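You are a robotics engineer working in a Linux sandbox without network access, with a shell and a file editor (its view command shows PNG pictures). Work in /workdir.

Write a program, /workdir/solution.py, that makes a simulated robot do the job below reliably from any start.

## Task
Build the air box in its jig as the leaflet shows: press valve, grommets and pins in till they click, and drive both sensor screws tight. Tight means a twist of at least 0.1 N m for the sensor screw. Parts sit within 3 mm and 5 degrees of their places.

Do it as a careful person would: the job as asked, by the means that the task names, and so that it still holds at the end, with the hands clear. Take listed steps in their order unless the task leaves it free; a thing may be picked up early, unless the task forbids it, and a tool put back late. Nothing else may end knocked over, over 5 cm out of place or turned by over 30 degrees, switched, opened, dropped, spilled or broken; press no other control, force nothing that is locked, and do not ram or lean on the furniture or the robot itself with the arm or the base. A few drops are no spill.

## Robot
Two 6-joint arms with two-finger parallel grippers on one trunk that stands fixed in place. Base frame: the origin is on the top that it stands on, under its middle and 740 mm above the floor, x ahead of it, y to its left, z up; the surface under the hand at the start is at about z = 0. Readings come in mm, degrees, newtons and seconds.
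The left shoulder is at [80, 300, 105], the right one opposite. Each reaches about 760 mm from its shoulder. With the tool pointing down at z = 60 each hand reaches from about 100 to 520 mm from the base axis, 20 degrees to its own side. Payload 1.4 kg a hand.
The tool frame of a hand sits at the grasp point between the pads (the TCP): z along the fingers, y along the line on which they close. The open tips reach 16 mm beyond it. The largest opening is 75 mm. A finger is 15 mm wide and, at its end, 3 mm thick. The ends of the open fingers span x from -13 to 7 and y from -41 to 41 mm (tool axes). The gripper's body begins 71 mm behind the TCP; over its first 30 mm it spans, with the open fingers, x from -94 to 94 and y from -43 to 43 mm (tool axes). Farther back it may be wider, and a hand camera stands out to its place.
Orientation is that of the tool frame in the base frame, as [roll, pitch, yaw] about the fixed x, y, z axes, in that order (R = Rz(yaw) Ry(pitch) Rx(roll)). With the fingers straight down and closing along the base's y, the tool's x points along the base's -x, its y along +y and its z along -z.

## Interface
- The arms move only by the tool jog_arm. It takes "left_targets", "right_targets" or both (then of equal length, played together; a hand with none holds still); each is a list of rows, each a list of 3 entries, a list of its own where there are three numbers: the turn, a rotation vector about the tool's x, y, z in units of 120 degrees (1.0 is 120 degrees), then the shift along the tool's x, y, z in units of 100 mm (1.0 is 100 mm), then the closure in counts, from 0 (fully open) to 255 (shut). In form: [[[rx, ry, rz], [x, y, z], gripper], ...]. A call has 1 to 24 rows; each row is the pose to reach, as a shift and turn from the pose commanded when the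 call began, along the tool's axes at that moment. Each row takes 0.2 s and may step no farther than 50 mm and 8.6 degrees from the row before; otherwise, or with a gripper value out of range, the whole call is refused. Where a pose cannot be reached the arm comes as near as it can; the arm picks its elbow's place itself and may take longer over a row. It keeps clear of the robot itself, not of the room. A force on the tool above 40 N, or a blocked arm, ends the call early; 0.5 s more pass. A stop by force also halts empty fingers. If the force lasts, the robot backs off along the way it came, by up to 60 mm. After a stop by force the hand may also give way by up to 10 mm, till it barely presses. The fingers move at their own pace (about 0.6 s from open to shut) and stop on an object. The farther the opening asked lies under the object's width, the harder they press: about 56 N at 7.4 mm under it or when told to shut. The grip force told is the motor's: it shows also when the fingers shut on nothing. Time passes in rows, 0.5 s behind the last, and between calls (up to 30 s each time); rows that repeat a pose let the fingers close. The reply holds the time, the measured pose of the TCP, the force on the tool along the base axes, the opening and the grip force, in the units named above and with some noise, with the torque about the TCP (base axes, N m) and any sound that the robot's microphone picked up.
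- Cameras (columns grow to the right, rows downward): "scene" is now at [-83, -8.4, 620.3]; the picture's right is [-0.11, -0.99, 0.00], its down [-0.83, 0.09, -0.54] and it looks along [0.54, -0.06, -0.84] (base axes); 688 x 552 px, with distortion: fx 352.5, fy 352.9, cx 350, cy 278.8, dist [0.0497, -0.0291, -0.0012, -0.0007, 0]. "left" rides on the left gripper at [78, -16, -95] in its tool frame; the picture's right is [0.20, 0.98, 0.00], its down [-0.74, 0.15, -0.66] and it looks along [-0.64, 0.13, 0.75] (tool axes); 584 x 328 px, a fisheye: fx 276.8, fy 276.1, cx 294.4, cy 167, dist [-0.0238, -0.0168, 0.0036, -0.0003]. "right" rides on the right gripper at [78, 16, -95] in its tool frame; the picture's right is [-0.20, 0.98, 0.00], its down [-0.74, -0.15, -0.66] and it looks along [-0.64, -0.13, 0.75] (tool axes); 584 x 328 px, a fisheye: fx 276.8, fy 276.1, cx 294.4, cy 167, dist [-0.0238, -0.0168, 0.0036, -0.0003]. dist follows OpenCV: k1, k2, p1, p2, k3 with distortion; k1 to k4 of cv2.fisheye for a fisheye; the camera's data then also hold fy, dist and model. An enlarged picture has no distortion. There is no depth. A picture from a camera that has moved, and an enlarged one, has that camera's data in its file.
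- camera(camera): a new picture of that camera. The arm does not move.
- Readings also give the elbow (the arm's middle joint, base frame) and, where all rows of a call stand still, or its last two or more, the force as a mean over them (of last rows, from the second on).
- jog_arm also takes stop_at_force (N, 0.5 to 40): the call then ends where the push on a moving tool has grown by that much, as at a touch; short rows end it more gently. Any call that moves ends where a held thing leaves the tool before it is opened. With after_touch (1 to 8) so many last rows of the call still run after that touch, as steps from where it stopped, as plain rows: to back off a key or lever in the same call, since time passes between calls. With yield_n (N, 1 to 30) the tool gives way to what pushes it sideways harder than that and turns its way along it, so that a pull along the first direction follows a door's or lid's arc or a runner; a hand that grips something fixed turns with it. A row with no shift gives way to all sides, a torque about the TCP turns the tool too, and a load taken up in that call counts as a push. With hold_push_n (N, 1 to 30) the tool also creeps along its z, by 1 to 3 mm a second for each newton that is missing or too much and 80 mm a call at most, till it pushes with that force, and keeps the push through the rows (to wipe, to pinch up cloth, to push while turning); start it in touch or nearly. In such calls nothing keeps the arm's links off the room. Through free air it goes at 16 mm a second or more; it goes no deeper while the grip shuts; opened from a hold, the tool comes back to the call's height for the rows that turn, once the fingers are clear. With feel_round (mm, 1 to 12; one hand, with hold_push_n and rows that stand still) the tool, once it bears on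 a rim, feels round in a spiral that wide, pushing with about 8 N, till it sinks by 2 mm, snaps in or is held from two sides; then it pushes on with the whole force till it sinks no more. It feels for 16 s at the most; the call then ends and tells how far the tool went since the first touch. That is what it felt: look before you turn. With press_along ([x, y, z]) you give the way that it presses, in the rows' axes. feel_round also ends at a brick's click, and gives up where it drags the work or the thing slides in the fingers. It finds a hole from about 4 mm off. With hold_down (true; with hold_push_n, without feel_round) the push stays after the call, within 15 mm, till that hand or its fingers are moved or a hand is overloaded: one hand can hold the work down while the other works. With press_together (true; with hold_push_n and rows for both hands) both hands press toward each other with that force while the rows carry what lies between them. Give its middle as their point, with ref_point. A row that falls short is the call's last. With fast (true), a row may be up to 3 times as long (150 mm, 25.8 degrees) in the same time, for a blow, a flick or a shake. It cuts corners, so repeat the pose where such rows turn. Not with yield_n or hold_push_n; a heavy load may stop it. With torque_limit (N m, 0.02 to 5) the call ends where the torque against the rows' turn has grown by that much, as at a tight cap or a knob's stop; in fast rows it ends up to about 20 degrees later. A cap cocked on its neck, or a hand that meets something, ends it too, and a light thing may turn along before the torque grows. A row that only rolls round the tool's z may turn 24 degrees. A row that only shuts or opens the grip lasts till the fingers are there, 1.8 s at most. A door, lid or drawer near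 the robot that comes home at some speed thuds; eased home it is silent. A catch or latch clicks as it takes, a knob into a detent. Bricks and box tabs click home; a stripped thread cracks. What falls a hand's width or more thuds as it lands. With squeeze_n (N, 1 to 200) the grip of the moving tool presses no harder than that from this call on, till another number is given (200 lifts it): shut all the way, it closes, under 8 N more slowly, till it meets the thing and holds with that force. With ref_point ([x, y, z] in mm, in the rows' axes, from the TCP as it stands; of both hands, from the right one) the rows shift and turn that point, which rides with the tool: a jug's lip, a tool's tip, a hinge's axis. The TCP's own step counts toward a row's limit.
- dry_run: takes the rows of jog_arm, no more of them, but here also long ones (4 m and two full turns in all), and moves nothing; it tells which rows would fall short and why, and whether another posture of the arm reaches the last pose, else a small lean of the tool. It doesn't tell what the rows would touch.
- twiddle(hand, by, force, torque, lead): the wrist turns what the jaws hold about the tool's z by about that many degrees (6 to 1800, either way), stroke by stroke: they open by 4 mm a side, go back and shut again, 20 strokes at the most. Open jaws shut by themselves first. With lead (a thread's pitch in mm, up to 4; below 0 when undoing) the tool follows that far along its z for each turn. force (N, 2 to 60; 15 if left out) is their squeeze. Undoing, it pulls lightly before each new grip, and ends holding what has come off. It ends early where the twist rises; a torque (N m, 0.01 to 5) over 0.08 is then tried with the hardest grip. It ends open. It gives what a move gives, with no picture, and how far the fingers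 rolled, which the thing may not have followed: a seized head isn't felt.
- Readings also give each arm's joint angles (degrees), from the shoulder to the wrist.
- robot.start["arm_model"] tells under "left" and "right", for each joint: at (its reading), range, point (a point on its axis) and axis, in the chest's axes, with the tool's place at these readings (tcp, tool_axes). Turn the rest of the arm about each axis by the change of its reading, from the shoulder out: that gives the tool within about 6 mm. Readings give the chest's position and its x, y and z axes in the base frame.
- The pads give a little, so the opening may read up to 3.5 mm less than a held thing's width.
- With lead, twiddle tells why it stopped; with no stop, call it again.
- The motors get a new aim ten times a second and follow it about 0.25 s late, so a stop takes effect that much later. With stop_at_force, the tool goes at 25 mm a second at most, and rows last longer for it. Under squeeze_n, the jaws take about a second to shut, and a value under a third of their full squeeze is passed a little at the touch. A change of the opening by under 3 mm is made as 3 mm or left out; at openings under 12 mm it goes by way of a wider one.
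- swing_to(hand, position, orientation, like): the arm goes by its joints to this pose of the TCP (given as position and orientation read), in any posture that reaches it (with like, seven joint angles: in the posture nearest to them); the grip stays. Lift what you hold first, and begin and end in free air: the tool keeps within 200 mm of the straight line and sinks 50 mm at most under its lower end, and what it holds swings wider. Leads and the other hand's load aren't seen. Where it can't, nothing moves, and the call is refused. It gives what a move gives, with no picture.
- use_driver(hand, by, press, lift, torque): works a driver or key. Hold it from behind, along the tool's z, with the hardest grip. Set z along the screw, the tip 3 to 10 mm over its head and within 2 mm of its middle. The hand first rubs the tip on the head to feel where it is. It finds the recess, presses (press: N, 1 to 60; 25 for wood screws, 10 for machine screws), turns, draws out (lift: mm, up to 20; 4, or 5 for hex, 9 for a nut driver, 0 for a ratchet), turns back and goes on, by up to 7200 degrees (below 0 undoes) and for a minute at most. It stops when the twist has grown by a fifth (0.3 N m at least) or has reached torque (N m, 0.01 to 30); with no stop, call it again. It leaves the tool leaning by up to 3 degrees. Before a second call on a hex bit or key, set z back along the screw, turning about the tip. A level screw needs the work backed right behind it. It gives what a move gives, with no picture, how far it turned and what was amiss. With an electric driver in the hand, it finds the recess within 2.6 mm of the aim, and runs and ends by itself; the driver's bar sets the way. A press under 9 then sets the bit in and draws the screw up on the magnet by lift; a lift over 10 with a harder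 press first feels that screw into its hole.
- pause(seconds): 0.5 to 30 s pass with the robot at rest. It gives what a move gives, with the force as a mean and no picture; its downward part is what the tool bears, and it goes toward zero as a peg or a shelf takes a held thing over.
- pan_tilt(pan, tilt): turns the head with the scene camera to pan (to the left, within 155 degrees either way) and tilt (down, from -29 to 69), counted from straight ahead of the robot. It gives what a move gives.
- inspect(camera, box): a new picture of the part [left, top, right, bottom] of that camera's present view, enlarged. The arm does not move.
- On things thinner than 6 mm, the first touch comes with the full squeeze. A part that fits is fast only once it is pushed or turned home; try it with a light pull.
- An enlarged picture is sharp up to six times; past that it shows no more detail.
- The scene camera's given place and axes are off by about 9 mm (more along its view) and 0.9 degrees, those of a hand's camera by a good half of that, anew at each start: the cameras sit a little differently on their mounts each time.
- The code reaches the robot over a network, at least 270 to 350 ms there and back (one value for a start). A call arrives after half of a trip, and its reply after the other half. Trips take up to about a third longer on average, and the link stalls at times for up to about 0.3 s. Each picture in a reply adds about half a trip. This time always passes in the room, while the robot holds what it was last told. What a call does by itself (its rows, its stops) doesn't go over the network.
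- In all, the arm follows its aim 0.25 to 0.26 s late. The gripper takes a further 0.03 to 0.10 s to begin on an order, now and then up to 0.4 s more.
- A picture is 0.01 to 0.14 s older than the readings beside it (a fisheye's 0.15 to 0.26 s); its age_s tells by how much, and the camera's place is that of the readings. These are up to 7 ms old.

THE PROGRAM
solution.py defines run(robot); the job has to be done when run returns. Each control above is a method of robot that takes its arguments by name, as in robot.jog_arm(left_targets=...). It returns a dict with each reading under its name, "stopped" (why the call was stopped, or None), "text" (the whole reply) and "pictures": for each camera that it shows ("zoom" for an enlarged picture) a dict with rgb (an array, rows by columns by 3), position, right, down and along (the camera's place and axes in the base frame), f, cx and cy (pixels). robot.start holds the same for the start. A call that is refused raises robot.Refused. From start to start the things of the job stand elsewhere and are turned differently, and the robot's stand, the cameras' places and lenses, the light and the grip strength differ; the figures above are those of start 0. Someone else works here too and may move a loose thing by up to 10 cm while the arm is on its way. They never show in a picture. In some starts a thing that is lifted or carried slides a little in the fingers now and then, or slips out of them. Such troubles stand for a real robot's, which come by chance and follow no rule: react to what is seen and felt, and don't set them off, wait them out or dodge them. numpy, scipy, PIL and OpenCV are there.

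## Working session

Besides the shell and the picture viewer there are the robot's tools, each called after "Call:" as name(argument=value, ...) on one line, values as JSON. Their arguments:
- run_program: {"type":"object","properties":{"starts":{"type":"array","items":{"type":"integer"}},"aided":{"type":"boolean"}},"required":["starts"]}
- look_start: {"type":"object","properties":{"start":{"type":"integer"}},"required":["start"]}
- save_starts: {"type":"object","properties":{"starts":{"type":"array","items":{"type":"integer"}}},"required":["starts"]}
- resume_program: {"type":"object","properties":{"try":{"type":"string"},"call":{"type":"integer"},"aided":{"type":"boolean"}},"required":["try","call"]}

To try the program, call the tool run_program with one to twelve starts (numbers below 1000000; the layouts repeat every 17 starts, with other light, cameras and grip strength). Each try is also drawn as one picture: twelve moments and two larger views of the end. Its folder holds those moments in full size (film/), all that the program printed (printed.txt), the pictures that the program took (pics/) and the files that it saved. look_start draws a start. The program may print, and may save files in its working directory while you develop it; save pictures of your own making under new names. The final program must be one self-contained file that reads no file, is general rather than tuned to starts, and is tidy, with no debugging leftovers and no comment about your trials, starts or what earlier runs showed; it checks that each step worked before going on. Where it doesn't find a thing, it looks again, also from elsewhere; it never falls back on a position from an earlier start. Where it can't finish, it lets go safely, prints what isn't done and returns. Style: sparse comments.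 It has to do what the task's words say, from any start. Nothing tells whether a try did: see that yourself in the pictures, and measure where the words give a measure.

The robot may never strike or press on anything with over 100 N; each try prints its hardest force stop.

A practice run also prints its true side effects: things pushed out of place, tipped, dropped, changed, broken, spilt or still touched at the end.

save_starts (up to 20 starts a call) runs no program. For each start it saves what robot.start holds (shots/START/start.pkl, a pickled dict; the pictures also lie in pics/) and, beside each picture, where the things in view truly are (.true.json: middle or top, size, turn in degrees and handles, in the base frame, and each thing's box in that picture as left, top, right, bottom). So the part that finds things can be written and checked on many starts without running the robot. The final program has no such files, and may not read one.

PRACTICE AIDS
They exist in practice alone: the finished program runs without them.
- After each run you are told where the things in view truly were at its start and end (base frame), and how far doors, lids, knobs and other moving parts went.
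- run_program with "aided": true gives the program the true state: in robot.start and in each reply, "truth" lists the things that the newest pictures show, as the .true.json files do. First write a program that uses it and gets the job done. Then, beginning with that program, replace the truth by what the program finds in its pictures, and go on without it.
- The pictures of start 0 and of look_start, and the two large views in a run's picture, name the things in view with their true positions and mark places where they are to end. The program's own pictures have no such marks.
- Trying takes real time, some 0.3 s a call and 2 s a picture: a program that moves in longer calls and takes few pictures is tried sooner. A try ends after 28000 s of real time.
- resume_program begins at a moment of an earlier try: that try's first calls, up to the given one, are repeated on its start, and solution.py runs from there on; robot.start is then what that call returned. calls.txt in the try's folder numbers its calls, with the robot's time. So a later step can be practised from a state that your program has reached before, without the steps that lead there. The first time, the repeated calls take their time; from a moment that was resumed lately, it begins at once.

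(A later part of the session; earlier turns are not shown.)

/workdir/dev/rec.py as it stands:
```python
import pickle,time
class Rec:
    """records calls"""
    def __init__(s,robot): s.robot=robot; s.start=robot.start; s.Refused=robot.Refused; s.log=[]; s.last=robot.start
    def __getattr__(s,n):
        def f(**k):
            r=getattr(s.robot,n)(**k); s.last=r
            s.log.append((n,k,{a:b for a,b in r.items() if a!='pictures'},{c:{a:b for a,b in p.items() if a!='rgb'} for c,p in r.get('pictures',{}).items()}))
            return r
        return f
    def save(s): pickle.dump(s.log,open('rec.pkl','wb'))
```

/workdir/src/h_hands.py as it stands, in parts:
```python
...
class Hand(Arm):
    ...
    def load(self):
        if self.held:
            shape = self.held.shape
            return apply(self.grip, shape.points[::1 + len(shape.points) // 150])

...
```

```bash
cd /workdir; cat src/f_plan.py src/g_find.py
```

```text
# ---------------------------------------------------------------- grips

TIP = np.array([[6.5, 0, 15.5], [-4, 0, 15.5], [-7.5, 0, 12]])
PAD = np.array([1., 0, 8])
HEADS = {'valve': (11, 10, 2), 'grommet': (14.5, 10, 2), 'pin': (8, 13, 2.5), 'screw': (5.4, 4.1, -4)}
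SLACK = {'screw': 9, 'housing': 16, 'filter': 16, 'cover': 16}


class Grips:
    """Tool poses in a part's frame with their widths and costs, and the turns that leave the part the same."""

    def __init__(self, grips, turns=(0,)):
        self.poses, self.widths, self.costs = map(np.array, zip(*grips))
        self.angles, self.turns = turns, np.array([pose(R=rz(a)) for a in turns])


def head_grips(radius, height, floor):
    """Grips across a round head from all angles, with the tips clear of the table and of the seat."""
    grips = []
    for lean in np.arange(-175, 181, 5):
        R = ry(180 + lean)
        tool = np.array([0, 0, height / 2]) - R @ PAD
        tips = tool + TIP @ R.T
        side = np.sign(R[0, 2])
        tool[0] -= side * max(0, (side * tips[:, 0]).max() - radius + min(2, .15 * radius))
        tool[2] += max(0, floor - tips[:, 2].min()) * (abs(lean) < 70)
        tool[2] -= max(0, tips[:, 2].max() - height + 2) * (abs(lean) > 110)
        grips.append((pose(tool, R), 2 * radius, 0.))
    return Grips(grips, np.arange(0, 360, 15))


def side_grips(centre, width, turn, floor, most, cost=0., depths=(0,)):
    """Grips that close level across a place, leaning by up to most either way, with the tips above floor."""
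    grips = []
    for flip, lean, depth in itertools.product((0, 180), np.arange(-most, most + 1, 7.5), depths):
        R = rz(turn + flip) @ ry(180 + lean)
        tool = centre - R @ (PAD - depth * UP)
        tool[2] += max(0, floor - (tool + TIP @ R.T)[:, 2].min())
        grips.append((pose(tool, R), width, cost - .1 * depth))
    return grips


GRIPS = {kind: head_grips(*head) for kind, head in HEADS.items()}
GRIPS['housing'] = Grips(
    [g for a in (-1, 1) for g in side_grips(np.array([0, 65.8 * a, 60]), 3.6, 0, 57, 30)
     + side_grips(np.array([96.5 * a, 0, 60]), 3.2, 90, 57, 30, 3)] + side_grips(np.array([0, 83, 26]), 38, 90, 10, 7.5, 4))
GRIPS['filter'] = Grips(side_grips(np.array([0, 0, 46]), 12, 0, 41, 30)
                        + side_grips(np.array([0, 0, 46]), 50, 90, 41, 37.5, 1), (0, 180))
GRIPS['cover'] = Grips(side_grips(np.array([-6, 0, 50]), 36, 0, 42, 37.5) + side_grips(np.array([54, 0, 65]), 44, 90, 59, 37.5, 1.5))
GRIPS['sensor'] = Grips(side_grips(np.array([0, 0, 14]), 23.2, 90, 7, 90, 0, (0, -5))
                        + side_grips(np.array([0, -6.2, 14]), 34.5, 0, 7, 90, 1, (0, -5)))


def opening_for(kind, width):
    return np.minimum(width + SLACK.get(kind, 12), OPEN)


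def resting(kind, R):
    """A part turned by R, standing on a level plane with its middle over the origin."""
    shape = SHAPES[kind]
    return pose(np.r_[-(R @ shape.middle)[:2], -(shape.corners @ R[2]).min()], R)


def stable_turns(shape, centre):
    faces = np.unique(ConvexHull(shape.corners).equations.round(3), axis=0)
    feet = centre - faces[:, :3] * (faces @ np.r_[centre, 1])[:, None]
    downs = faces[(feet @ faces[:, :3].T + faces[:, 3]).max(1) < .2, :3]
    return [turn_onto(down + [1e-6, 0, 0], -UP) for down in downs]


RESTS = {kind: [resting(kind, R) for R in turns] for kind, turns in dict(
    housing=[rz(0)], filter=[rz(0)], cover=[rz(0)], sensor=stable_turns(SHAPES['sensor'], np.array([0, -1, 7.])),
    valve=map(ry, (0, 180, 90, 64)), grommet=map(ry, (0, 180, 90, 66)), pin=map(ry, (90, 180)),
    screw=map(ry, (78, 180))).items()}

# ---------------------------------------------------------------- room to move

MARGINS, GAPS = (1, 4, 10, 25), np.array([0, 2, 5, 40])
RISE = pose(UP) - pose()
CORNER, CELLS = np.array([-400, -1100]), np.array([1400, 2200])


def hand_outline():
    """Points on the shut hand and wrist as x, y, z, the finger that carries them and their class of margin."""
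    points = []
    for z in np.r_[15.5, 12:-13:-4, -20:-61:-8]:
        back, front, thick = (np.interp(-z, -FINGER[:, 0], FINGER[:, k]) for k in (1, 2, 3))
        points += [(x, side * y, z, side, int(z < -15)) for x in np.linspace(back, front, 2 + (z > 15) + 2 * (z < -15))
                   for y in (0, thick) for side in (-1, 1)]
    points += [(x, y, z, 0, 2) for x in np.linspace(-94, 12, 6) for y in np.linspace(-43, 43, 5) for z in (-66, -95)]
    points += [(x, y, z, 0, 2) for x, z in ((35, -85), (55, -85), (78, -90), (95, -88), (106, -108), (95, -128))
               for y in (-34, -11, 11, 34)]
    points += [(30 * math.cos(t) - 44, 30 * math.sin(t), z, 0, 2) for t in np.arange(8) * math.pi / 4
               for z in (-115, -140, -165)]
    return np.array(points)


HAND = hand_outline()


def relief(thing):
    """The heights of a thing on the grid of cells, as its first cell and a patch."""
    corners = apply(thing.T, thing.shape.corners)
    first = np.floor(corners[:, :2].min(0)).astype(int) - 1
    patch = np.zeros(np.ceil(corners[:, :2].max(0)).astype(int) + 2 - first, np.float32)
    for planes, ball in zip(thing.shape.planes, thing.shape.balls):
        normals = planes[:, :3] @ thing.T[:3, :3].T
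        ends, rise = planes[:, 3] + normals @ thing.T[:3, 3] + .3, np.where(np.abs(normals[:, 2]) < 1e-5, 1e-5, normals[:, 2])
        centre = apply(thing.T, ball[:3])[:2] - first
        (x0, y0), (x1, y1) = np.maximum(centre - ball[3] - 1, 0).astype(int), np.minimum(centre + ball[3] + 2, patch.shape).astype(int)
        x, y = np.ogrid[x0 + first[0]:x1 + first[0], y0 + first[1]:y1 + first[1]]
        z = ((ends - normals[:, 0] * x[..., None]) - normals[:, 1] * y[..., None]) / rise
        top, bottom = z[..., rise > 0].min(-1), z[..., rise < 0].max(-1)
        patch[x0:x1, y0:y1] = np.maximum(patch[x0:x1, y0:y1], np.where(top >= bottom, top - .3, 0))
    return first - CORNER, patch


class Ground:
    """How high things stand on the bench, widened by each of the margins."""

    def __init__(self, things, unknown):
        self.heights = unknown.copy()
        for thing in things:
            if thing.relief is None or norm(between(thing.relief[0], thing.T)) > .3:
                thing.relief = thing.T, *relief(thing)
            _, (x, y), patch = thing.relief
            if min(x, y) >= 0 and np.all(np.add((x, y), patch.shape) <= CELLS):
                area = self.heights[x:x + patch.shape[0], y:y + patch.shape[1]]
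                np.maximum(area, patch, out=area)
        self.maps = np.array([cv2.dilate(self.heights, np.ones((2 * m + 1,) * 2)) for m in MARGINS])

    def height(self, points, margin=0):
        x, y = np.moveaxis(np.clip(np.round(points[..., :2]).astype(int) - CORNER, 0, CELLS - 1), -1, 0)
        return self.maps[margin, x, y]

    def clearance(self, arm, q, opening, load=None, wide=False):
        """How far the arm at each of these readings is from touching the bench or itself."""
        frames = arm.frames(q)
        tool = frames[-1]
        hand = HAND[:, :3] + np.multiply.outer(np.outer(np.broadcast_to(opening, len(q)) / 2, HAND[:, 3]), (0, 1, 0))
        classes = HAND[:, 4].astype(int)
        if load is not None:
            hand = np.concatenate([hand, np.broadcast_to(load, (len(q), *load.shape))], 1)
            classes = np.r_[classes, np.zeros(len(load), int)]
        points = hand @ tool[:, :3, :3].transpose(0, 2, 1) + tool[:, None, :3, 3]
        gaps = points[..., 2] - self.height(points, 3 if wide else classes) - GAPS[classes]
        shoulder, elbow, wrist, knuckle = (frames[k][:, None, :3, 3] for k in (1, 2, 3, 4))
        limbs = np.concatenate([elbow, (elbow + wrist) / 2, wrist, knuckle], 1)
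        out = np.minimum(gaps.min(1), (limbs[..., 2] - self.height(limbs, 3) - GAPS[3]).min(1))
        points = points[:, hand[0, :, 2] > -130][:, ::2]
        for a, b in ((shoulder, elbow), (elbow, wrist)):
            t = np.clip(np.sum((points - a) * (b - a), -1) / np.sum((b - a) ** 2, -1), 0, 1)
            out = np.minimum(out, norm(points - a - t[..., None] * (b - a), axis=-1).min(1) - 50)
        return out


def climb(arm, q, heights):
    """Postures above q, leaning outward and drawn in as far as the wrist needs."""
    T, (out, axis) = arm.frames(q)[-1], rz(q[0]).T[:2]
    changes = sorted(itertools.product(range(0, 70, 2), (0, 15, 30, 60, 90)), key=lambda c: c[0] + c[1])
    poses = np.array([pose(T[:3, 3] - pull * out, rot(-lean * axis) @ T[:3, :3]) for lean, pull in changes])
    postures = [q]
    for height in heights:
        options = arm.reach(poses + height * RISE)
        options = options[leeway(options) > min(5, leeway(q) - .1)]
        postures.append(options[0] if len(options) else postures[-1])
    return postures


def resample(corners, step):
    """Joint angles along a chain of postures, about a step of the hand apart, and the way gone at each."""
    corners = np.array(corners)
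    way = np.r_[0, np.cumsum(1e-6 + norm(np.diff(corners, axis=0) * (7, 7, 6, 5, 5, 4.5), axis=1))]
    at = step(way[-1]) if callable(step) else np.linspace(0, way[-1], int(way[-1] / step) + 2)
    return np.array([np.interp(at, way, c) for c in corners.T]).T, at


def route(arm, start, goal, ground, opening, load):
    """A chain of postures that stays well clear of everything once it has left its ends, or None."""
    heights = (15, 30, 50, 75, 105, 140, 180, 230)
    up, down = climb(arm, start, heights), climb(arm, goal, heights)
    ends = np.minimum(ground.clearance(arm, np.array([start, goal]), opening, load), 0) - .5
    middle = np.array([0, -5, 85, 65, 0, 0.])
    chains = [up[:a + 1] + down[b::-1] for a in range(len(up)) for b in range(len(down))]
    chains += [up[:a + 1] + [np.r_[start[0], middle[1:]], np.r_[goal[0], middle[1:]]] + down[a::-1] for a in (3, 5, 8)]
    for chain in sorted(chains, key=lambda c: resample(c, 1e3)[1][-1]):
        path, _ = resample(chain, 14)
        tips = arm.frames(path)[-1][:, :3, 3]
        aside = np.minimum(*(norm((tips - end) * (1, 1, .05), axis=1) for end in tips[[0, -1]]))
        wide = ground.clearance(arm, path, opening, load, True)
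        if np.all((wide > np.minimum(30, .3 * aside)) | (aside < 40)) and np.all(
                ground.clearance(arm, path, opening, load) >= ends.min() + np.minimum(.4 * aside, 15)):
            return chain


def grip_costs(arm, kind, T, ground, push=0., lift=30., grips=None, slack=0.):
    """What each grip, in each of the part's turns, costs with the part at T; inf where it can't be had."""
    grips = grips or GRIPS[kind]
    tools = T @ grips.turns[None] @ grips.poses[:, None]
    costs = np.full(tools.shape[:2], np.inf)
    k, s = np.nonzero((tools[..., 2, 2] < -.1) & (np.abs(tools[..., 2, 1]) < .45))
    tools = tools[k, s]
    q = arm.reach(tools)
    room = np.minimum(leeway(q), leeway(arm.reach(tools + lift * RISE)) + 2)
    if push:
        room = np.minimum(room, leeway(q + wind_up(arm.frames(q), -push * UP, tools[:, :3, 3])) + 2)
    keep = room > 3
    if keep.any():
        k, s, q, room, tools = (x[keep] for x in (k, s, q, room, tools))
        gap = ground.clearance(arm, q, opening_for(kind, grips.widths[k]))
        lean = np.arccos(np.clip(-tools[:, 2, 2], -1, 1)) / DEG
        costs[k, s] = np.where(gap < -slack, np.inf, grips.costs[k] / 2 + (lean / 35) ** 2 + 40 * tools[:, 2, 1] ** 2
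                               + 8 / room + .5 / (.3 + np.maximum(gap, 0)) - np.minimum(gap, 0))
    return costs


def cheapest_way(arms, kind, start, goals, stops, ground):
    """The legs (arm, grip, where to) that bring a part to one of its goals, by way of stops if need be.

    A goal is (pose, push, lift); a stop is (pose at which it is let go, pose in which it comes to rest).
    """
    def costs(T, *how):
        return np.concatenate([grip_costs(arm, kind, T, ground, *how).min(1) + arm.handicap for arm in arms])

    leave, enter = [costs(start)], [np.inf]
    finish = np.array([costs(*goal) for goal in goals])
    best = [(0., [])]
    for extra in ([], stops):
        for release, rest in extra:
            enter.append(costs(release))
            leave.append(costs(rest) if np.isfinite(enter[-1]).any() else enter[-1])
            best.append((np.inf, []))
        for _ in range(3 * bool(extra)):
            reached = np.array([total + c for (total, _), c in zip(best, leave)])
            for n in range(1, len(best)):
                i, k = np.unravel_index(np.argmin(reached + enter[n]), reached.shape)
                if reached[i, k] + enter[n][k] + 6 < best[n][0]:
                    best[n] = reached[i, k] + enter[n][k] + 6, best[i][1] + [(k, extra[n - 1][0])]
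        totals = np.array([total + c for (total, _), c in zip(best, leave)])[:, None] + finish
        i, g, k = np.unravel_index(np.argmin(totals), totals.shape)
        if totals[i, g, k] < 12 or extra is stops:
            break
    if not np.isfinite(totals[i, g, k]):
        return None
    count = len(GRIPS[kind].poses)
    return totals[i, g, k], [(arms[k // count], k % count, T) for k, T in best[i][1] + [(k, goals[g][0])]]


def free_spots(ground, mat, radius, arms, keep_off, most=7):
    """Bare places on the mat where the arms work well, spread out, the roomiest first."""
    step = 4
    free = (mat[::step, ::step] & (ground.maps[1, ::step, ::step] < 1)).astype(np.uint8)
    room = step * cv2.distanceTransform(free, cv2.DIST_L2, 5)
    tall = step * cv2.distanceTransform((ground.maps[1, ::step, ::step] < 30).astype(np.uint8), cv2.DIST_L2, 5)
    cells = np.argwhere(room > radius + 14)
    spots, room, tall = cells * step + CORNER, room[tuple(cells.T)], tall[tuple(cells.T)]
    reach = np.array([norm(spots - (60, 300 * arm.side), axis=1) for arm in arms])
    merit = np.minimum(room - radius, 50) + .5 * np.minimum(tall, 120) + .6 * np.minimum(norm(spots - keep_off, axis=1), 230)
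    chosen = []
    for zone in itertools.islice(itertools.cycle([reach.max(0)] + list(reach)), most):
        value = merit - np.maximum(np.abs(zone - 290) - 50, 0)
        if len(value) and value.max() > 0:
            chosen.append(spots[value.argmax()])
            merit = merit - 3 * np.maximum(90 - norm(spots - chosen[-1], axis=1), 0)
    return chosen


def stops_for(kind, spots):
    """Where a part may be set down on its way, as (pose when let go, pose at rest)."""
    yaws = range(0, 360, 45)
    if kind in ('valve', 'grommet'):
        poses = [(ry(0), ry(0))] + [(rz(yaw) @ ry(tilt), rz(yaw) @ ry(90)) for yaw in yaws for tilt in (90, 102)]
    elif kind in HEADS:
        poses = [(rz(yaw) @ RESTS[kind][0][:3, :3],) * 2 for yaw in yaws]
    else:
        poses = [(rz(yaw) @ R,) * 2 for yaw in yaws for R in [rx(0), rx(-90)][:1 + (kind == 'sensor')]]
    return [tuple(shifted(resting(kind, R), (*spot, 0)) for R in pair) for spot in spots for pair in poses]


# ---------------------------------------------------------------- what is on the bench

PLATES, LARGE = ('jig', 'rack', 'stand'), ('housing', 'filter', 'cover')


def arm_base(side):
    s = Shape(20)
    s.lathe((60, 300 * side, 0), [(52, 0), (52, 140)])
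    return Thing(s.done(), pose(), 'base')


class Bench:
    def __init__(self, robot):
        self.robot = robot
        self.things = [Thing(SHAPES['pole'], pose(), 'pole'), arm_base(1), arm_base(-1)]
        self.unknown, self.mat = np.zeros(CELLS, np.float32), np.zeros(CELLS, bool)

    def all(self, *kinds):
        return [t for t in self.things if t.kind in kinds]

    def one(self, kind):
        return self.all(kind)[0]

    def ground(self, *without):
        return Ground([t for t in self.things if t not in without], self.unknown)
```

```bash
cd /workdir; cat src/h_hands.py src/i_job.py; cat dev/aid.py dev/sol_seq.py dev/eng.py
```

```text
# ---------------------------------------------------------------- seeing and moving with a hand

READY = np.array([0, 5, 90, 55, 0, 0.])
SURE = spread((.3, .3, .2, .1, .1, .1))


class Lost(Setback):
    """A part is not where it was thought to be."""

    def __init__(self, part):
        super().__init__(f'the {part.kind} is not where it was')
        self.part = part


def parked(side):
    return np.array([125 * side, 20, 85, 70, 0, 0.])


def fit_best(view, thing, others, starts, bias=0.):
    """Refines a thing from each of these poses and keeps the one that the picture bears out best.

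    With a bias, a pose that lies far from the first one has to be that much better for each mm or degree.
    """
    results = []
    for thing.T in starts:
        refine([(view, thing)], [thing], others, (3, 3, 2, 1.5, 1.5, 1))
        support = view.support(thing, others)[0]
        results.append((support - bias * min(10, norm(between(starts[0], thing.T))), support, thing.T))
    _, support, thing.T = max(results, key=lambda r: r[0])
    return support


def scattered(T, cov, count):
    rng = np.random.default_rng(0)
    return [T] + [nudged(T, d) for d in rng.multivariate_normal(np.zeros(6), cov, count)]


class Hand(Arm):
    """An arm that knows the bench."""

    def __init__(self, robot, name, bench):
        super().__init__(robot, name)
        self.bench, self.is_parked, self.handicap = bench, False, 0.
        self.grip = self.grip_width = None

    def around(self):
        """All that may hide something from the camera."""
        if self.held:
            self.held.T = self.T @ self.grip
        return self.bench.things + [Thing(fingers_shape(self.width), self.T)]

    def load(self):
        if self.held:
            shape = self.held.shape
            return apply(self.grip, shape.points[::1 + len(shape.points) // 150])

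    def travel(self, goal, opening=None, *without):
        """Goes to these readings along a way that is clear."""
        if np.isnan(goal).any():
            raise Setback('out of reach')
        widest = max(self.width, opening or 0)
        chain = route(self, self.q, goal, self.bench.ground(self.held, *without), widest, self.load())
        if chain is None:
            raise Setback('no clear way')
        pace = 26 if self.held and self.held.kind in LARGE else 38

        def eased(length):
            t = np.linspace(0, 1, math.ceil(length / pace + 2.5) + 1)[1:]
            ramp = min(.5, 2.5 / len(t))
            return length * np.interp(t, *zip(*[(u, np.clip(u, 0, ramp) ** 2 / (2 * ramp) + np.clip(u - ramp, 0, None)
                                                 - np.clip(u - 1 + ramp, 0, None) ** 2 / (2 * ramp))
                                                for u in np.linspace(0, 1, 50)])) / (1 - ramp)

        path = resample(chain, eased)[0]
        if not self.in_step:
            self.swing(self.q)
        self.steer(path, rest=3, opening=opening)
        self.is_parked = False

    def park(self):
        if not self.is_parked:
            self.travel(np.r_[self.q[0], READY[1:]])
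            self.play([parked(self.side)])
            self.is_parked = True

    def find_eye(self, views):
        """Where the camera sits on the hand, from how the open fingers show in it."""
        fingers = Thing(fingers_shape(self.width), inv(self.eye))
        fingers.cov = spread((8, 8, 12, .7, .7, .7))
        for view in views:
            view.T = pose()
        if len(views) == 1:
            starts = []
            for depth in range(-20, 21, 4):
                fingers.T = shifted(inv(self.given_eye), inv(self.given_eye)[:3, 3] * depth / 125)
                points, tangents = views[0].visible(fingers, (), 200)
                shifts = np.c_[grid(16, 1.), np.zeros(len(grid(16, 1.)))]
                scores = views[0].scores(apply(fingers.T, points), tangents @ fingers.T[:3, :3].T, shifts, 3)
                starts.append((scores.max(), shifted(fingers.T, shifts[scores.argmax()])))
            fit_best(views[0], fingers, (), [T for _, T in sorted(starts, key=lambda s: -s[0])[:4]])
        fingers.T = pose(fingers.T[:3, 3], inv(self.given_eye)[:3, :3])
        refine([(view, fingers) for view in views], [fingers], (), (3, 2, 1.5, 1, 1))
        self.eye = inv(fingers.T)
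        return views[-1].support(fingers)[0]

    def landmarks(self, view, others):
        return [t for t in self.bench.all(*PLATES, *LARGE)
                if t is not self.held and len(view.visible(t, others)[0]) > 30]

    def lock_on(self, view, others):
        """Finds the camera's pose where it is known only roughly."""
        results = []
        doubt = math.sqrt(np.linalg.eigvalsh(view.cov[3:, 3:]).max())
        start = view.T
        for view.T in scattered(start, .6 * view.cov, 8):
            marks = self.landmarks(view, others)
            if marks:
                aim_view(view, marks, others, 2.5 * doubt + 2, np.arange(-2, 2.1, 1) * min(doubt, 2.5))
                refine([(view, t) for t in marks], [view], others, (8, 5, 5, 3, 3, 1.5))
                scores = np.array([view.support(t, others, 2.5) for t in marks])
                results.append((np.average(scores[:, 0], weights=scores[:, 1] + 1), view.T))
                if results[-1][0] > .65:
                    break
        view.T = max(results, key=lambda r: r[0])[1] if results else start

    def locate(self, view, others, unsure=()):
        """Fits the camera and the large things in view to one another; gives those that were seen."""
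        view.T, view.cov, _ = self.camera()
        prior = view.T
        if np.trace(view.cov[:3, :3]) > 3 ** 2 or np.trace(view.cov[3:, 3:]) > .7 ** 2:
            self.lock_on(view, others)
        marks = [t for t in self.landmarks(view, others) if t not in unsure]
        while marks:
            free = [view] + marks
            before = [x.T for x in free]
            cov = refine([(view, t) for t in marks], free, others, means=[prior] + before[1:])
            seen = [t for t in marks if view.support(t, others)[0] > .45]
            if len(seen) == len(marks):
                self.learn(view.T, cov[:6, :6])
                for k, t in enumerate(marks, 1):
                    t.cov = cov[6 * k:6 * k + 6, 6 * k:6 * k + 6] * .9 + .1 * t.cov + .3 * SURE
                break
            for x, T in zip(free, before):
                x.T = T
            marks = seen
        view.T = self.camera()[0]
        return marks

    def calibrate(self):
        """Looks at the large things from several postures, until the hand's true place is known."""
        rng, views, good = np.random.default_rng(1), [], 0
        q = rng.uniform((-75, -10, 60, 35, -40, -70), (75, 50, 130, 82, 40, 70), (1500, 6))
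        q = q[self.bench.ground().clearance(self, q, OPEN, wide=True) > 45]
        cameras = self.frames(q)[-1] @ self.eye
        points = np.vstack([apply(t.T, t.shape.points[::len(t.shape.points) // 40]) for t in self.bench.all(*PLATES, *LARGE)])
        p = (points - cameras[:, None, :3, 3]) @ cameras[:, :3, :3]
        shown = np.sum((norm(p[..., :2], axis=2) < .5 * p[..., 2]) & (p[..., 2] < 400), 1)
        q = q[np.argsort(-shown)[:120]]
        for _ in range(9):
            gains = [np.linalg.slogdet(J @ self.P @ J.T + SURE)[1] for J in (self.model(x)[1] for x in q)]
            k = np.argmax(gains - norm(q - self.q, axis=1) / 80)
            self.travel(q[k], OPEN)
            q = np.delete(q, k, 0)
            view = self.picture(self.T[:3, 3])
            if self.find_eye(views + [view]) > .5:
                views.append(view)
                good += bool(self.locate(view, self.around()))
            if good >= 4:
                self.calibrated = True
                return
        raise Setback(f'the {self.name} hand does not find itself in its pictures')

    def look(self, *unsure):
        """A picture of what lies before the fingers, with the hand's place and its load's fitted to it."""
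        view = self.picture(self.T[:3, 3])
        if self.held:
            self.see_grip(view)
        self.locate(view, self.around(), unsure)
        return view

    def see_grip(self, view):
        part, others = self.held, self.around()
        if self.width < self.grip_width - 4.5:
            self.held = None
            raise Lost(part)
        lever = carried(part.T[:3, 3] - apply(self.T, PAD))
        part.cov = lever @ spread((1.5, .7, 1.5, 1.5, 3, 1.5), self.T) @ lever.T
        between_pads, before = self.T @ pose(PAD, rx(-90)), part.T
        support = fit_best(view, part, others, [before] + [
            T for _, T in search(view, part, others, 3, (-3, 0, 3), 2, between_pads)])
        if support < .75:
            starts, part.T = [part.T], before
            starts += [T for _, T in search(view, part, others, 12, np.arange(-60, 61, 3 if part.kind in LARGE else 6), 5, between_pads)]
            support = fit_best(view, part, others, starts, .01)
        if support > .45:
            self.grip = inv(self.T) @ part.T
        return support

    def see_part(self, part, reach=10, turn=12):
        """Finds a loose part again near where it was."""
        view = self.look(part)
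        others, large = self.around(), part.kind in LARGE
        part.cov = spread((3, 3, 1, .3, .3, 2) if large else (3, 3, .6, 1.5, 1.5, 8))
        before, turns = part.T, np.arange(-turn, turn + 1, 6) / (3 if large else 1)
        if part.kind in HEADS and abs(part.T[2, 2]) > .95:
            turns = [0]
        if fit_best(view, part, others, [T for _, T in search(view, part, others, reach, turns, keep=3)]) < .55:
            part.T = before
            raise Lost(part)
        if large:
            self.locate(view, others)

    def tool_for(self, part, T, G, width, push=0., lift=30., stay=.001):
        """The best tool pose for holding a part by the grip G with the part at T; stay is the cost of a degree's turn."""
        grips = Grips([(G, width, 0.)], GRIPS[part.kind].angles)
        costs = grip_costs(self, part.kind, T, self.bench.ground(part), push, lift, grips, 3)[0]
        costs += [stay * norm(between(self.T, T @ turn @ G)[3:]) for turn in grips.turns]
        if not np.isfinite(costs.min()):
            raise Setback(f'no room for the hand at the {part.kind}')
        return T @ grips.turns[costs.argmin()] @ G

    def pick(self, part, k):
        G, width = GRIPS[part.kind].poses[k], GRIPS[part.kind].widths[k]
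        tool = self.tool_for(part, part.T, G, width)
        self.travel(self.joints(raised(tool, 30)), opening_for(part.kind, width), part)
        self.see_part(part)
        tool = self.tool_for(part, part.T, G, width, stay=.1)
        self.line(raised(tool, 14))
        self.settle(raised(tool, 14), weights=np.diag([1, 1, .3, .3, .3, .3]), within=1.2, tries=2)
        self.line(tool, 7)
        self.settle(tool, weights=np.diag([1, 1, 1, .3, .3, .3]), within=1, tries=2)
        off = between(inv(G), inv(self.T) @ tool @ inv(G)) * (1, 0, 1, 0, 1, 0)
        self.shut()
        if not width - 4 < self.width < width + 3:
            self.let_go(30)
            raise Lost(part)
        self.held, self.grip, self.grip_width = part, nudged(inv(G), off), width
        self.line(raised(self.T, 28))
        self.look()

    def shut(self):
        """Shuts the fingers; their knock on a thin wall may stop the call."""
        try:
            self.fingers(0)
        except Stopped:
            self.fingers(0)

    def let_go(self, rise, gap=7.):
        part, self.held = self.held, None
        if part:
            part.T = self.T @ self.grip
        self.fingers(self.width + gap)
        self.steer(climb(self, self.q, np.linspace(0, rise, 5)[1:])[1:])

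    def set_down(self, T):
        part = self.held
        tool = self.tool_for(part, T, inv(self.grip), self.grip_width)
        self.travel(self.joints(raised(tool, 22)))
        self.look()
        tool = self.tool_for(part, T, inv(self.grip), self.grip_width, stay=.1)
        self.line(raised(tool, 5), 8)
        self.settle(raised(tool, 5), weights=np.diag([.3, .3, 1, .4, .4, .1]), within=1, tries=2)
        self.line(raised(tool, -1), 3)
        self.let_go(30)
        part.T = T

    def aim_at(self, host, seat, depth, push, lift):
        """Brings the held part just over the mouth of its seat; gives the tool's pose with the part home."""
        part, large = self.held, self.held.kind in LARGE
        tool = self.tool_for(part, host.T @ seat, inv(self.grip), self.grip_width, push, lift)
        seat = inv(host.T) @ tool @ self.grip
        self.travel(self.joints(raised(tool, lift)))
        weights = np.diag([1, 1, .25, 1, 1, 1.3] if large else [1, 1, .25, .2, .2, .02 if part.kind in HEADS else .2])
        for attempt in range(4):
            self.look()
            tool = host.T @ seat @ inv(self.grip)
            q = self.joints(raised(tool, depth - 2))
            q[1] += 6 / jacobian(self.frames(q), tool[:3, 3])[2, 1]
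            above, tip = self.model(q)[0], apply(self.grip, (0, 0, part.shape.corners[:, 2].min()))
            if attempt and norm(weights @ between(self.T @ pose(tip), above @ pose(tip))) < .8:
                break
            if norm(between(self.T, above)[:3]) > 3:
                self.line(above, 8)
            self.settle(above, tip, weights)
        return tool

    def enter(self, tool, depth):
        """Lowers the held part from over the mouth of its seat; gives how far it still is from home."""
        sink = (tool[2, 3] + depth - 3 - self.T[2, 3]) / jacobian(self.frames(self.q), tool[:3, 3])[2, 1]
        self.steer([self.q + (0, sink * k / 3, 0, 0, 0, 0) for k in (1, 2, 3)], free=False)
        self.line(raised(tool, -1.5), 4, free=False)
        return self.T[2, 3] - tool[2, 3]

    @property
    def clicked(self):
        return 'snap' in self.sounds or 'click' in self.sounds

    def press(self, tool, point, forces):
        """Pushes a point of the tool straight down, harder and harder, until something clicks."""
        q, self.sounds = self.joints(tool), ''
        for force in forces:
            self.steer([q], rest=3, free=False, push=wind_up(self.frames(q), -force * UP, point))
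            if self.clicked:
                break
        self.steer([self.q], rest=0, free=False)
        return self.clicked


# ---------------------------------------------------------------- the job

class Job:
    def __init__(self, robot):
        self.bench = Bench(robot)
        self.hands = [Hand(robot, name, self.bench) for name in ('left', 'right')]

    def use(self, hand):
        """Clears the bench for this hand; tells whether it was ready for work."""
        for other in self.hands:
            other.handicap = float(other is not hand)
            if other is not hand:
                other.park()
        if hand.calibrated:
            return True
        hand.calibrate()
        return False

    def stops(self, part, ground):
        spots = free_spots(ground, self.bench.mat, part.shape.radius, self.hands, self.bench.one('jig').T[:2, 3])
        return stops_for(part.kind, spots)

    def fetch(self, part, goals):
        """Takes a part up so that it can go to one of the goals; gives the hand and that goal's pose."""
        for _ in range(8):
            ground = self.bench.ground(part)
            way = cheapest_way(self.hands, part.kind, part.T, goals(ground), self.stops(part, ground), ground)
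            if way is None:
                raise Setback(f'no way to bring the {part.kind} to its place')
            (hand, k, T), *later = way[1]
            if self.use(hand):
                hand.pick(part, k)
                if not later:
                    return hand, T
                hand.set_down(T)
                hand.see_part(part)
        raise Setback(f'the {part.kind} does not come to lie as needed')

    def clear_jig(self):
        jig = self.bench.one('jig')
        for part in self.bench.all(*HEADS, 'sensor'):
            if np.all(np.abs(apply(inv(jig.T), part.middle)[:2]) < (160, 100)):
                hand, T = self.fetch(part, lambda ground: [
                    (release, 0, 30) for release, rest in self.stops(part, ground) if np.allclose(release, rest)])
                hand.set_down(T)
"""dev helpers: truth-seeded bench, logging"""
from lay import *
import lay,os,time
from rec import Rec
T0=time.time()
def log(*a):
    with open('log.txt','a') as f: print(f'[{time.time()-T0:4.0f}]',*a,file=f)
def things_of(r):
    t=r.get('truth',[]); return t.get('things',[]) if isinstance(t,dict) else t
def startno(): return int(os.getcwd().split('start')[-1].split('_')[0])
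def truth_survey(bench,robot):
    s=startno()
    tr=things_of(robot.inspect(camera='scene',box=[0,0,688,552]))
    if not bench.all('jig'):
        for t in plates(s)[:3]: t.cov=spread((1.5,1.5,.3,.1,.1,.4)); bench.things.append(t)
        dx,dy=SHIFT[s%17]; bench.mat[420:1000,1100-700+dy:1100+500+dy]=True
    for t in truth(s%17):
        if not any(t['name']==u['name'] and (t['name'] not in ('mount grommet','locking pin','sensor screw') or norm(np.subtract(t['centre'],u['centre']))<15) for u in tr): tr.append(t)
    for t in tr:
        x=from_truth(t)
        if x is None:
            b=Shape(50); b.block(-t['size'][0]/2,t['size'][0]/2,-t['size'][1]/2,t['size'][1]/2,0,t['foot_top_z'][1]); x=Thing(b.done(),pose((*t['centre'][:2],0),rz(t['yaw'])),'x')
        x.cov=spread((1.5,1.5,.4,.2,.2,.7)) if x.kind in LARGE else spread((2,2,.5,2,2,5))
        bench.things.append(x)
NPIC=[0]
def snap(view,things,others,tag):
    NPIC[0]+=1; os.makedirs('ov',exist_ok=True)
    cv2.imwrite(f'ov/{NPIC[0]:03d}_{tag}.jpg',overlay(view,things,others,1.4)[...,::-1],[1,88])
def instrument(robot):
    def wrapm(cls,name,fmt):
        f=getattr(cls,name)
        def g(self,*a,**k):
            try: r=f(self,*a,**k)
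            except Exception as e: log(' ',name,'raised',repr(e)); raise
            fmt(self,r,a,k); return r
        setattr(cls,name,g)
    loc=Hand.locate
    def locate(self,view,others,unsure=()):
        T=view.T; m=loc(self,view,others,unsure)
        log('    locate',self.name[0],'d',between(T,view.T),[(x.kind[:3],round(view.support(x,others)[0],2)) for x in m]); return m
    Hand.locate=locate
    def looked(s,v,a,k):
        s._v=v
        if not a: snap(v,[t for t in s.bench.things if t.kind in SHAPES]+s.around()[-1:],s.around(),s.name[0]+'_look')
    wrapm(Hand,'look',looked)
    pic=Arm.picture
    def picture(s,*a):
        v=pic(s,*a); os.makedirs('st',exist_ok=True)
        d={k:getattr(s,k) for k in ('name','x','P','q','way','eye','given_eye','grip','grip_width','width')}
        pickle.dump(dict(arm=d,held=s.bench.things.index(s.held) if s.held else None,things=[(t.kind,t.T,t.cov) for t in s.bench.things],pic=dict(rgb=cv2.imencode('.png',v.rgb)[1],f=v.f,cx=v.c[0]+.5,cy=v.c[1]+.5)),open(f'st/{NPIC[0]+1:03d}.pkl','wb'))
        return v
    Arm.picture=picture
    sp=Hand.see_part
    def see_part(s,part,*a,**k):
        T=part.T
        try: sp(s,part,*a,**k)
        finally:
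            log('    see',part.kind,'d',between(T,part.T),'sup',s._v.support(part,s.around())); snap(s._v,[t for t in s.bench.things if t.kind in SHAPES]+s.around()[-1:],s.around(),s.name[0]+'_see')
    Hand.see_part=see_part
    sg=Hand.see_grip
    def see_grip(s,v):
        G=s.grip; r=sg(s,v); log('    grip d',between(G,s.grip),'sup',round(r,2),'w',s.width); return r
    Hand.see_grip=see_grip
    wrapm(Arm,'settle',lambda s,r,a,k: log('    settle',round(r,2)))
    pk=Hand.pick
    def pick(s,part,k):
        log('pick',s.name,part.kind,'k',k,'at',part.middle,'call',len(robot.log)); return pk(s,part,k)
    Hand.pick=pick
    wrapm(Hand,'set_down',lambda s,r,a,k: log('set_down',a[0][:3,3],'call',len(robot.log)))
    wrapm(Hand,'enter',lambda s,r,a,k: log('  enter left',round(r,2),'off',between(a[0],s.T),'snd',s.sounds,'call',len(robot.log)))
    call=Arm.call
    def c(s,control,**k):
        try: call(s,control,**k)
        finally:
            ex=[l for l in robot.last['text'].splitlines() if not l.startswith(('left_','right_','time_s','chest','head','truth','left joints','right joints'))]
            if ex: log('    TEXT',ex[:3])
    Arm.call=c
def tru(robot,name):
    return [(t['centre'],t['yaw'],t['tilt']) for t in things_of(robot.inspect(camera='scene',box=[0,0,688,552])) if t['name'].endswith(name)]
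def begin(robot):
    robot=Rec(robot); job=Job(robot); instrument(robot)
    for a in job.hands: a.play([READY,parked(a.side)]); a.is_parked=True
    truth_survey(job.bench,robot)
    return robot,job

def restore(path):
    d=pickle.load(open(path,'rb'))
    class R: start=pickle.load(open('/workdir/shots/0/start.pkl','rb'))
    b=Bench(R); all_=[]
    for k,T,c in d['things']:
        t=Thing(SHAPES.get(k),T,k); t.cov=c; all_.append(t)
    b.things=[t for t in all_ if t.shape]
    h=Hand(R,d['arm']['name'],b); h.__dict__.update(d['arm']); h.held=all_[d['held']] if d['held'] is not None else None
    p=d['pic']; p['rgb']=cv2.imdecode(p['rgb'],1); v=View(p,None); v.T,v.cov,_=h.camera()
    return h,v
import sys; sys.path.insert(0,'/workdir/dev')
from aid import *
import traceback
def run(robot):
    robot,job=begin(robot); b=job.bench
    try:
        job.clear_jig()
        done=[]
        for kind,host,at,push,lift,depth in [('housing','jig',(0,0,12),0,28,16),('grommet','housing',(*EARS[0],55),30,23,11),('filter','housing',(0,0,23.5),0,54,46),('cover','housing',(0,0,63),0,24,7),('pin','cover',(*LUGS[0],13),30,26,16),('pin','cover',(*LUGS[3],13),30,26,16),('sensor','cover',(*SOCKET,65),10,32,23.7),('screw','cover',(*SCREW_HOLES[1],78.9),0,14,3.4)]:
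            host=b.one(host); 
            for part in [t for t in b.all(kind) if t not in done and t.T[2,2]>-.9]:
                try: hand,T=job.fetch(part,lambda g:[(host.T@pose(at),push,lift)]); break
                except Setback as e: log('setback',e)
            done.append(part)
            tool=hand.aim_at(host,pose(at),depth,push,lift)
            hand.enter(tool,depth)
            if push:
                q=hand.joints(tool); p=apply(host.T,at); hand.sounds=''
                for f in (4,8,12,16,20,25,30):
                    if f>push or hand.clicked: break
                    hand.steer([q],rest=3,free=False,push=wind_up(hand.frames(q),-f*UP,p))
                    log('  F',f,between(tool,hand.T),hand.force)
                hand.steer([q],free=False); log('  ease',between(tool,hand.T),hand.force)
            hand.let_go(35); part.T=host.T@pose(at)
            try: hand.see_part(part)
            except Lost: pass
            log('placed',kind,between(host.T@pose(at),part.T),tru(robot,kind),'call',len(robot.log))
        for h in job.hands: h.park()
    except Exception as e: log(traceback.format_exc()[-600:])
    robot.save()
import os,glob
for _f in sorted(glob.glob('/workdir/src/*.py')): exec(compile(open(_f).read(),_f,'exec'))
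np.set_printoptions(precision=2,suppress=True,linewidth=200)
def overlay(view,things,others=(),gain=1,zoom=1):
    im=(255*(view.rgb/255.)**(1/gain)).astype('u1')
    im=cv2.resize(im,None,fx=zoom,fy=zoom,interpolation=cv2.INTER_CUBIC)
    for t in things:
        p,u=view.visible(t,list(things)+list(others),3000)
        if len(p)==0: continue
        px,n=view.normals(apply(t.T,p),u@t.T[:3,:3].T); o,s=view.nearest_edges(px,n,1.5)
        for (x,y),a,b in zip((px+.5)*zoom-.5,o,s):
            cv2.circle(im,(int(x*16),int(y*16)),8*zoom+6,(0,255,255) if abs(a)<1.2 and b>.1 else (255,0,255),-1,cv2.LINE_AA,4)
    return im
```

```bash
cd /workdir; cat dev/lay.py dev/p1.py dev/rec.py lg.sh mont.py tr.py; cat solution.py; ls runs shots pics mos
```

```text
import sys; sys.path[:0]=['/workdir/dev','/workdir']
from eng import *
import json,pickle
NAMES={'compact housing':'housing','panel filter':'filter','compact cover':'cover','plug-in sensor':'sensor','drain valve':'valve','mount grommet':'grommet','locking pin':'pin','sensor screw':'screw','stubby screwdriver':'driver'}
SHIFT={0:(0,0),1:(0,0),2:(0,-100),3:(0,400),4:(0,-200),5:(0,300),6:(0,300),7:(0,0),8:(0,150),9:(-50,-50),10:(0,0),11:(-50,-50),12:(0,-100),13:(0,0),14:(0,0),15:(0,0),16:(0,-100)}
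def truth(s):
    T=[]
    for c in ('scene','left','right'):
        for t in json.load(open(f'/workdir/shots/{s}/pics/000_{c}.true.json'))['things']:
            if not any(t['name']==u['name'] and t.get('centre')==u.get('centre') for u in T): T.append(t)
    return T
def from_truth(t):
    k=NAMES.get(t['name'])
    if not k: return None
    sh=SHAPES[k]
    R=rz(t['yaw'])@ry(t['tilt'])
    if k in ('pin','screw') or (k in HEADS and 20<t['tilt']<160): R=rz(t['yaw'])@ry(-t['tilt'])
    if k=='driver': R=rz(t['yaw'])@ry(-t['tilt'])@ry(90)
    if k=='sensor' and t['tilt']>5: R=rz(t['yaw'])@rx(t['tilt'])
    return Thing(sh,pose(np.array(t['centre'])-R@sh.middle,R),k)
def plates(s):
    dx,dy=SHIFT[s%17]
    return [Thing(SHAPES[k],pose((x+dx,y+dy,0),rz(-90)),k) for k,x,y in (('jig',335,-100),('rack',295,205),('stand',295,-390))]+[Thing(SHAPES['pole'],pose(),'pole')]
from lay import *
import time
class A:
    def __init__(s,side): s.side=side; s.offsets=np.zeros(6); s.handicap=0; s.name='LR'[side<0]
arms=[A(1),A(-1)]
def base(side):
    s=Shape(20); s.lathe((60,300*side,0),[(52,0),(52,140)]); return Thing(s.done(),pose(),'base')
SEATS=[('housing','jig',(0,0,12),0,25),('valve','housing',(*BOSS,12),30,20)]+[('grommet','housing',(*e,55),30,23) for e in EARS]+[('filter','housing',(0,0,23.5),0,52),('cover','housing',(0,0,63),0,24)]+[('pin','cover',(*l,13),30,26) for l in LUGS]+[('sensor','cover',(*SOCKET,65),15,32)]+[('screw','cover',(*h,78.9),0,14) for h in SCREW_HOLES]
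def show(legs,kind):
    out=[]
    for a,k,T in legs:
        G=GRIPS[kind].poses[k]
        out.append(f"{a.name}{k}:{angle(G[:3,2],-UP):.0f}"+(f"@{T[:2,3].round().astype(int).tolist()}t{angle(T[:3,2],UP):.0f}" if T[2,3]<30 and (a,k) != legs[-1][:2] else ''))
    return ' '.join(out)
for s in map(int,sys.argv[1:]):
    t0=time.time()
    things=plates(s)+[base(1),base(-1)]+[x for x in map(from_truth,truth(s)) if x]
    unknown=np.zeros(CELLS,np.float32)
    for t in truth(s):
        if t['name'] not in NAMES:
            b=Shape(50); b.block(-t['size'][0]/2,t['size'][0]/2,-t['size'][1]/2,t['size'][1]/2,0,t['foot_top_z'][1]); things.append(Thing(b.done(),pose((*t['centre'][:2],0),rz(t['yaw'])),'x'))
    mat=np.zeros(CELLS,bool); dx,dy=SHIFT[s]; mat[420:1000,1100-700+dy:1100+500+dy]=True
    one=lambda k:[t for t in things if t.kind==k][0]
    jig=one('jig'); out=[]
    for t in things:
        p=apply(inv(jig.T),t.middle)
        if t.kind in GRIPS and abs(p[0])<160 and abs(p[1])<100:
            g=Ground([o for o in things if o is not t],unknown)
            sp=free_spots(g,mat,t.shape.radius,arms,jig.T[:2,3])
            r=cheapest_way(arms,t.kind,t.T,[(a,0,30) for a,b in stops_for(t.kind,sp) if norm(between(a,b)[3:])<1],[],g)
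            if r is None: out.append(f'!!clear {t.kind}'); continue
            t.T=r[1][-1][2]
    used=set()
    for kind,host,at,push,lift in SEATS:
        c=[t for t in things if t.kind==kind and id(t) not in used]
        if not c: continue
        t=c[0]; used.add(id(t)); g=Ground([o for o in things if o is not t],unknown)
        goal=one(host).T@pose(at)
        r=cheapest_way(arms,kind,t.T,[(goal,push,lift)],stops_for(kind,free_spots(g,mat,t.shape.radius,arms,jig.T[:2,3])),g)
        if r is None:
            out.append(f'!!{kind}({[int(np.isfinite(grip_costs(a,kind,T,g,*h)).sum()) for T,h in ((t.T,()),(goal,(push,lift))) for a in arms]})')
        else: out.append(f'{kind[:3]} {r[0]:.0f} '+show(r[1],kind))
        t.T=goal
    print(s,f'{time.time()-t0:.0f}s',' | '.join(out),flush=True)
import pickle,time
class Rec:
    """records calls"""
    def __init__(s,robot): s.robot=robot; s.start=robot.start; s.Refused=robot.Refused; s.log=[]; s.last=robot.start
    def __getattr__(s,n):
        def f(**k):
            r=getattr(s.robot,n)(**k); s.last=r
            s.log.append((n,k,{a:b for a,b in r.items() if a!='pictures'},{c:{a:b for a,b in p.items() if a!='rgb'} for c,p in r.get('pictures',{}).items()}))
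            return r
        return f
    def save(s): pickle.dump(s.log,open('rec.pkl','wb'))
#!/bin/bash
# lg.sh RUN FROM_PATTERN [lines]
grep -v -E "locate|^\s+File|^\s+[~^]" runs/$1/log.txt | awk -v p="$2" '$0~p{f=1} f' | head -${3:-80} | sed -E 's/ +/ /g; s/\[ /[/g; s/(0\.[0-9]{2})[0-9]+/\1/g' | cut -c1-170
import sys
from PIL import Image, ImageDraw
def mont(files,out,cols=3,w=None):
    ims=[Image.open(f).convert('RGB') if isinstance(f,str) else Image.fromarray(f) for f in files]
    if w: ims=[i.resize((w,int(i.size[1]*w/i.size[0])),Image.LANCZOS) for i in ims]
    cw=max(i.size[0] for i in ims)
    rows=[ims[k:k+cols] for k in range(0,len(ims),cols)]
    H=sum(max(i.size[1] for i in r) for r in rows)
    W=Image.new('RGB',(cw*min(cols,len(ims)),H)); y=0;n=0
    for r in rows:
        for j,i in enumerate(r):
            W.paste(i,(cw*j,y))
            if isinstance(files[n],str): ImageDraw.Draw(W).text((cw*j+2,y+2),files[n].split('/')[-1][:-4],fill=(255,255,0))
            n+=1
        y+=max(i.size[1] for i in r)
    W.save(out)
if __name__=='__main__':
    mont(sys.argv[3:],'pics/m.png',int(sys.argv[1]),int(sys.argv[2]) or None)
import json,sys
def truth(s):
    T=[]
    for c in ('scene','left','right'):
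        for t in json.load(open(f'shots/{s}/pics/000_{c}.true.json'))['things']:
            if not any(t['name']==u['name'] and t.get('centre')==u.get('centre') for u in T): T.append(t)
    return T
if __name__=='__main__':
    for s in range(17):
        print('--',s)
        print('; '.join(f"{t['name'].split()[-1]} {[int(v) for v in t['centre']]} y{t['yaw']:.0f} t{t['tilt']}" for t in truth(s)))
import sys; sys.path.insert(0,'/workdir/dev')
from aid import *
def run(robot):
    a=Arm(robot,'right'); l=Arm(robot,'left'); l.play([READY,parked(1)]); a.play([READY]); rng=np.random.default_rng(0); out=[]
    Q=rng.uniform((-40,-60,95,-20,-70,-110),(110,50,172,86,70,110),(200000,6))
    T=links(-1,Q)[-1]; r=norm(T[:,:2,3]-(60,-300),axis=1)
    ok=(T[:,2,3]>12)&(T[:,2,3]<70)&(T[:,2,2]<-.62)&(((r<260)&(r>90))|(norm(T[:,:2,3],axis=1)<150))
    Q=Q[ok]; print(len(Q))
    bench=Bench(robot); g=bench.ground(); bench.things=[]; flat=bench.ground()
    Q=Q[:6000]; gap=g.clearance(a,Q,30); Q=Q[(flat.clearance(a,Q,30)>-15)&(gap>-1e9)]
    Q=Q[g.clearance(a,Q,30)>0][:260]
    back=inv(links(-1,a.aim)[-1])
    for q in Q:
        rows=[]
        for x in np.linspace(a.aim,q,7)[1:]:
            D=back@links(-1,x)[-1]; rows.append([(rotvec(D)/120).tolist(),(D[:3,3]/100).tolist(),153])
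        try: t=robot.dry_run(right_targets=rows)['text']
        except robot.Refused as e: t='REF '+str(e)
        out.append((q,t))
    pickle.dump(out,open('dry.pkl','wb'))
mos:
17.pkl
20.pkl
21.pkl
22.pkl
24.pkl
25.pkl
29.pkl
30.pkl
31.pkl
33.pkl

pics:
all0.png
all1.png
all2.png
jig.png
leaf.png
m.png
m2.png
m7.png
m8.png

runs:
002_start0
003_start0
004_start0
004_start3
004_start4
004_start7
005_start7
005_start8
006_start10
007_start10
008_start0
008_start10
009_start0
009_start10
010_start0
010_start10
011_start0
011_start10
012_start17
012_start20
012_start21
012_start22
012_start24
012_start25
012_start29
012_start30
012_start31
012_start33
013_start17
013_start20
013_start24
014_start17
014_start27
015_start27
016_start17
016_start27
017_start17
017_start27
018_start17

shots:
0
1
10
11
12
13
14
15
16
2
3
4
5
6
7
8
9
```

View /workdir/start0/pics/000_scene.png

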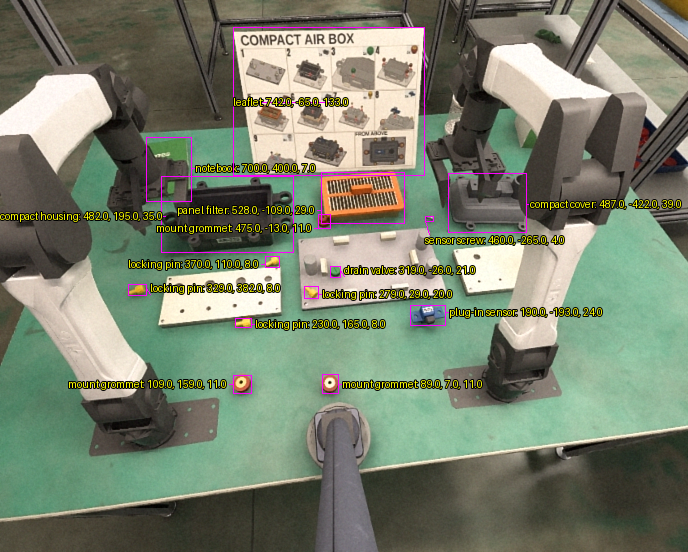

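```bash
cd /workdir; head -5 runs/017_start17/calls.txt; tail -3 runs/017_start17/calls.txt; python3 -c "
import pickle
l=pickle.load(open('runs/017_start17/rec.pkl','rb')); print(len(l))
import collections; print(collections.Counter(x[0] for x in l))
d=pickle.load(open('runs/018_start17/dry.pkl','rb'))
print([t for q,t in d if 'short' in t][:3]); print([t for q,t in d if 'short' not in t][:1])
"; cat runs/017_start17/printed.txt | head -30; tail -20 runs/017_start17/log.txt | cut -c1-200
```

```text
1 5.2 s jog_arm
2 10.5 s jog_arm
3 10.8 s inspect
4 12.8 s swing_to
5 18.5 s jog_arm
223 491.0 s jog_arm
224 492.6 s jog_arm
225 494.1 s jog_arm
225
Counter({'jog_arm': 174, 'inspect': 49, 'swing_to': 2})
["right hand would fall short: row 6 (row 6: the arm would meet the robot's body; short by 15.0 mm and 10.0 degrees; no clear posture reaches the last pose from here)", "right hand would fall short: row 6 (row 6: the arm would meet the robot's body; short by 64.0 mm and 11.0 degrees; no clear posture reaches the last pose from here; it does with the tool turned by [-22.0, -18.0, 10.0] degrees about the base axes)", "right hand would fall short: row 6 (row 6: the arm would meet the robot's body; short by 29.0 mm and 5.0 degrees; no clear posture reaches the last pose from here)"]
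['every row is in reach']
[ 525]   enter left 18.69 off [ 3.53 -0.17 18.69 -0.46 -4.39  0.63] snd  call 218
[ 534]   F 4 [ 3.53 -0.44 17.79 -0.93 -4.31  0.82] [-4.6  1.5 12.6]
[ 544]   F 8 [ 3.44 -0.51 17.24 -1.14 -4.19  0.86] [-3.5  0.7 15.1]
[ 552]   F 12 [ 3.45 -1.09 16.38 -1.31 -4.24  0.86] [-4.6  2.6 20.5]
[ 560]   F 16 [ 3.27 -1.81 15.13 -1.48 -4.16  0.82] [-2.6  1.2 24.1]
[ 568]   F 20 [ 3.23 -0.96 14.88 -1.51 -4.03  0.83] [-3.3 -5.7 23.9]
[ 574]   F 25 [ 2.95 -2.89 10.49 -2.29 -3.8   0.92] [-2.7  1.9 30.9]
[ 580]     TEXT ['stops so far: 1', 'stopped in row 4 (right hand): the arm was blocked; the commanded pose is now the measured one']
[ 580] is None else [opening] * len(aims))
    ~~~~~~~~~^^^^^^^^^^^^^^^^^^^^^^^^^^^^^^^^^^^^^^^^^^^^^^^^^^^^^^^^^^
  File "/workdir/src/e_arm.py", line 230, in play
    self.call('jog_arm', **{self.name + '_targets': targets}, **options)
    ~~~~~~~~~^^^^^^^^^^^^^^^^^^^^^^^^^^^^^^^^^^^^^^^^^^^^^^^^^^^^^^^^^^^
  File "/workdir/dev/aid.py", line 73, in c
    try: call(s,control,**k)
         ~~~~^^^^^^^^^^^^^^^
  File "/workdir/src/e_arm.py", line 211, in call
    raise Stopped(reply['stopped'])
eng.Stopped: stopped in row 4 (right hand): the arm was blocked; the commanded pose is now the measured one
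```

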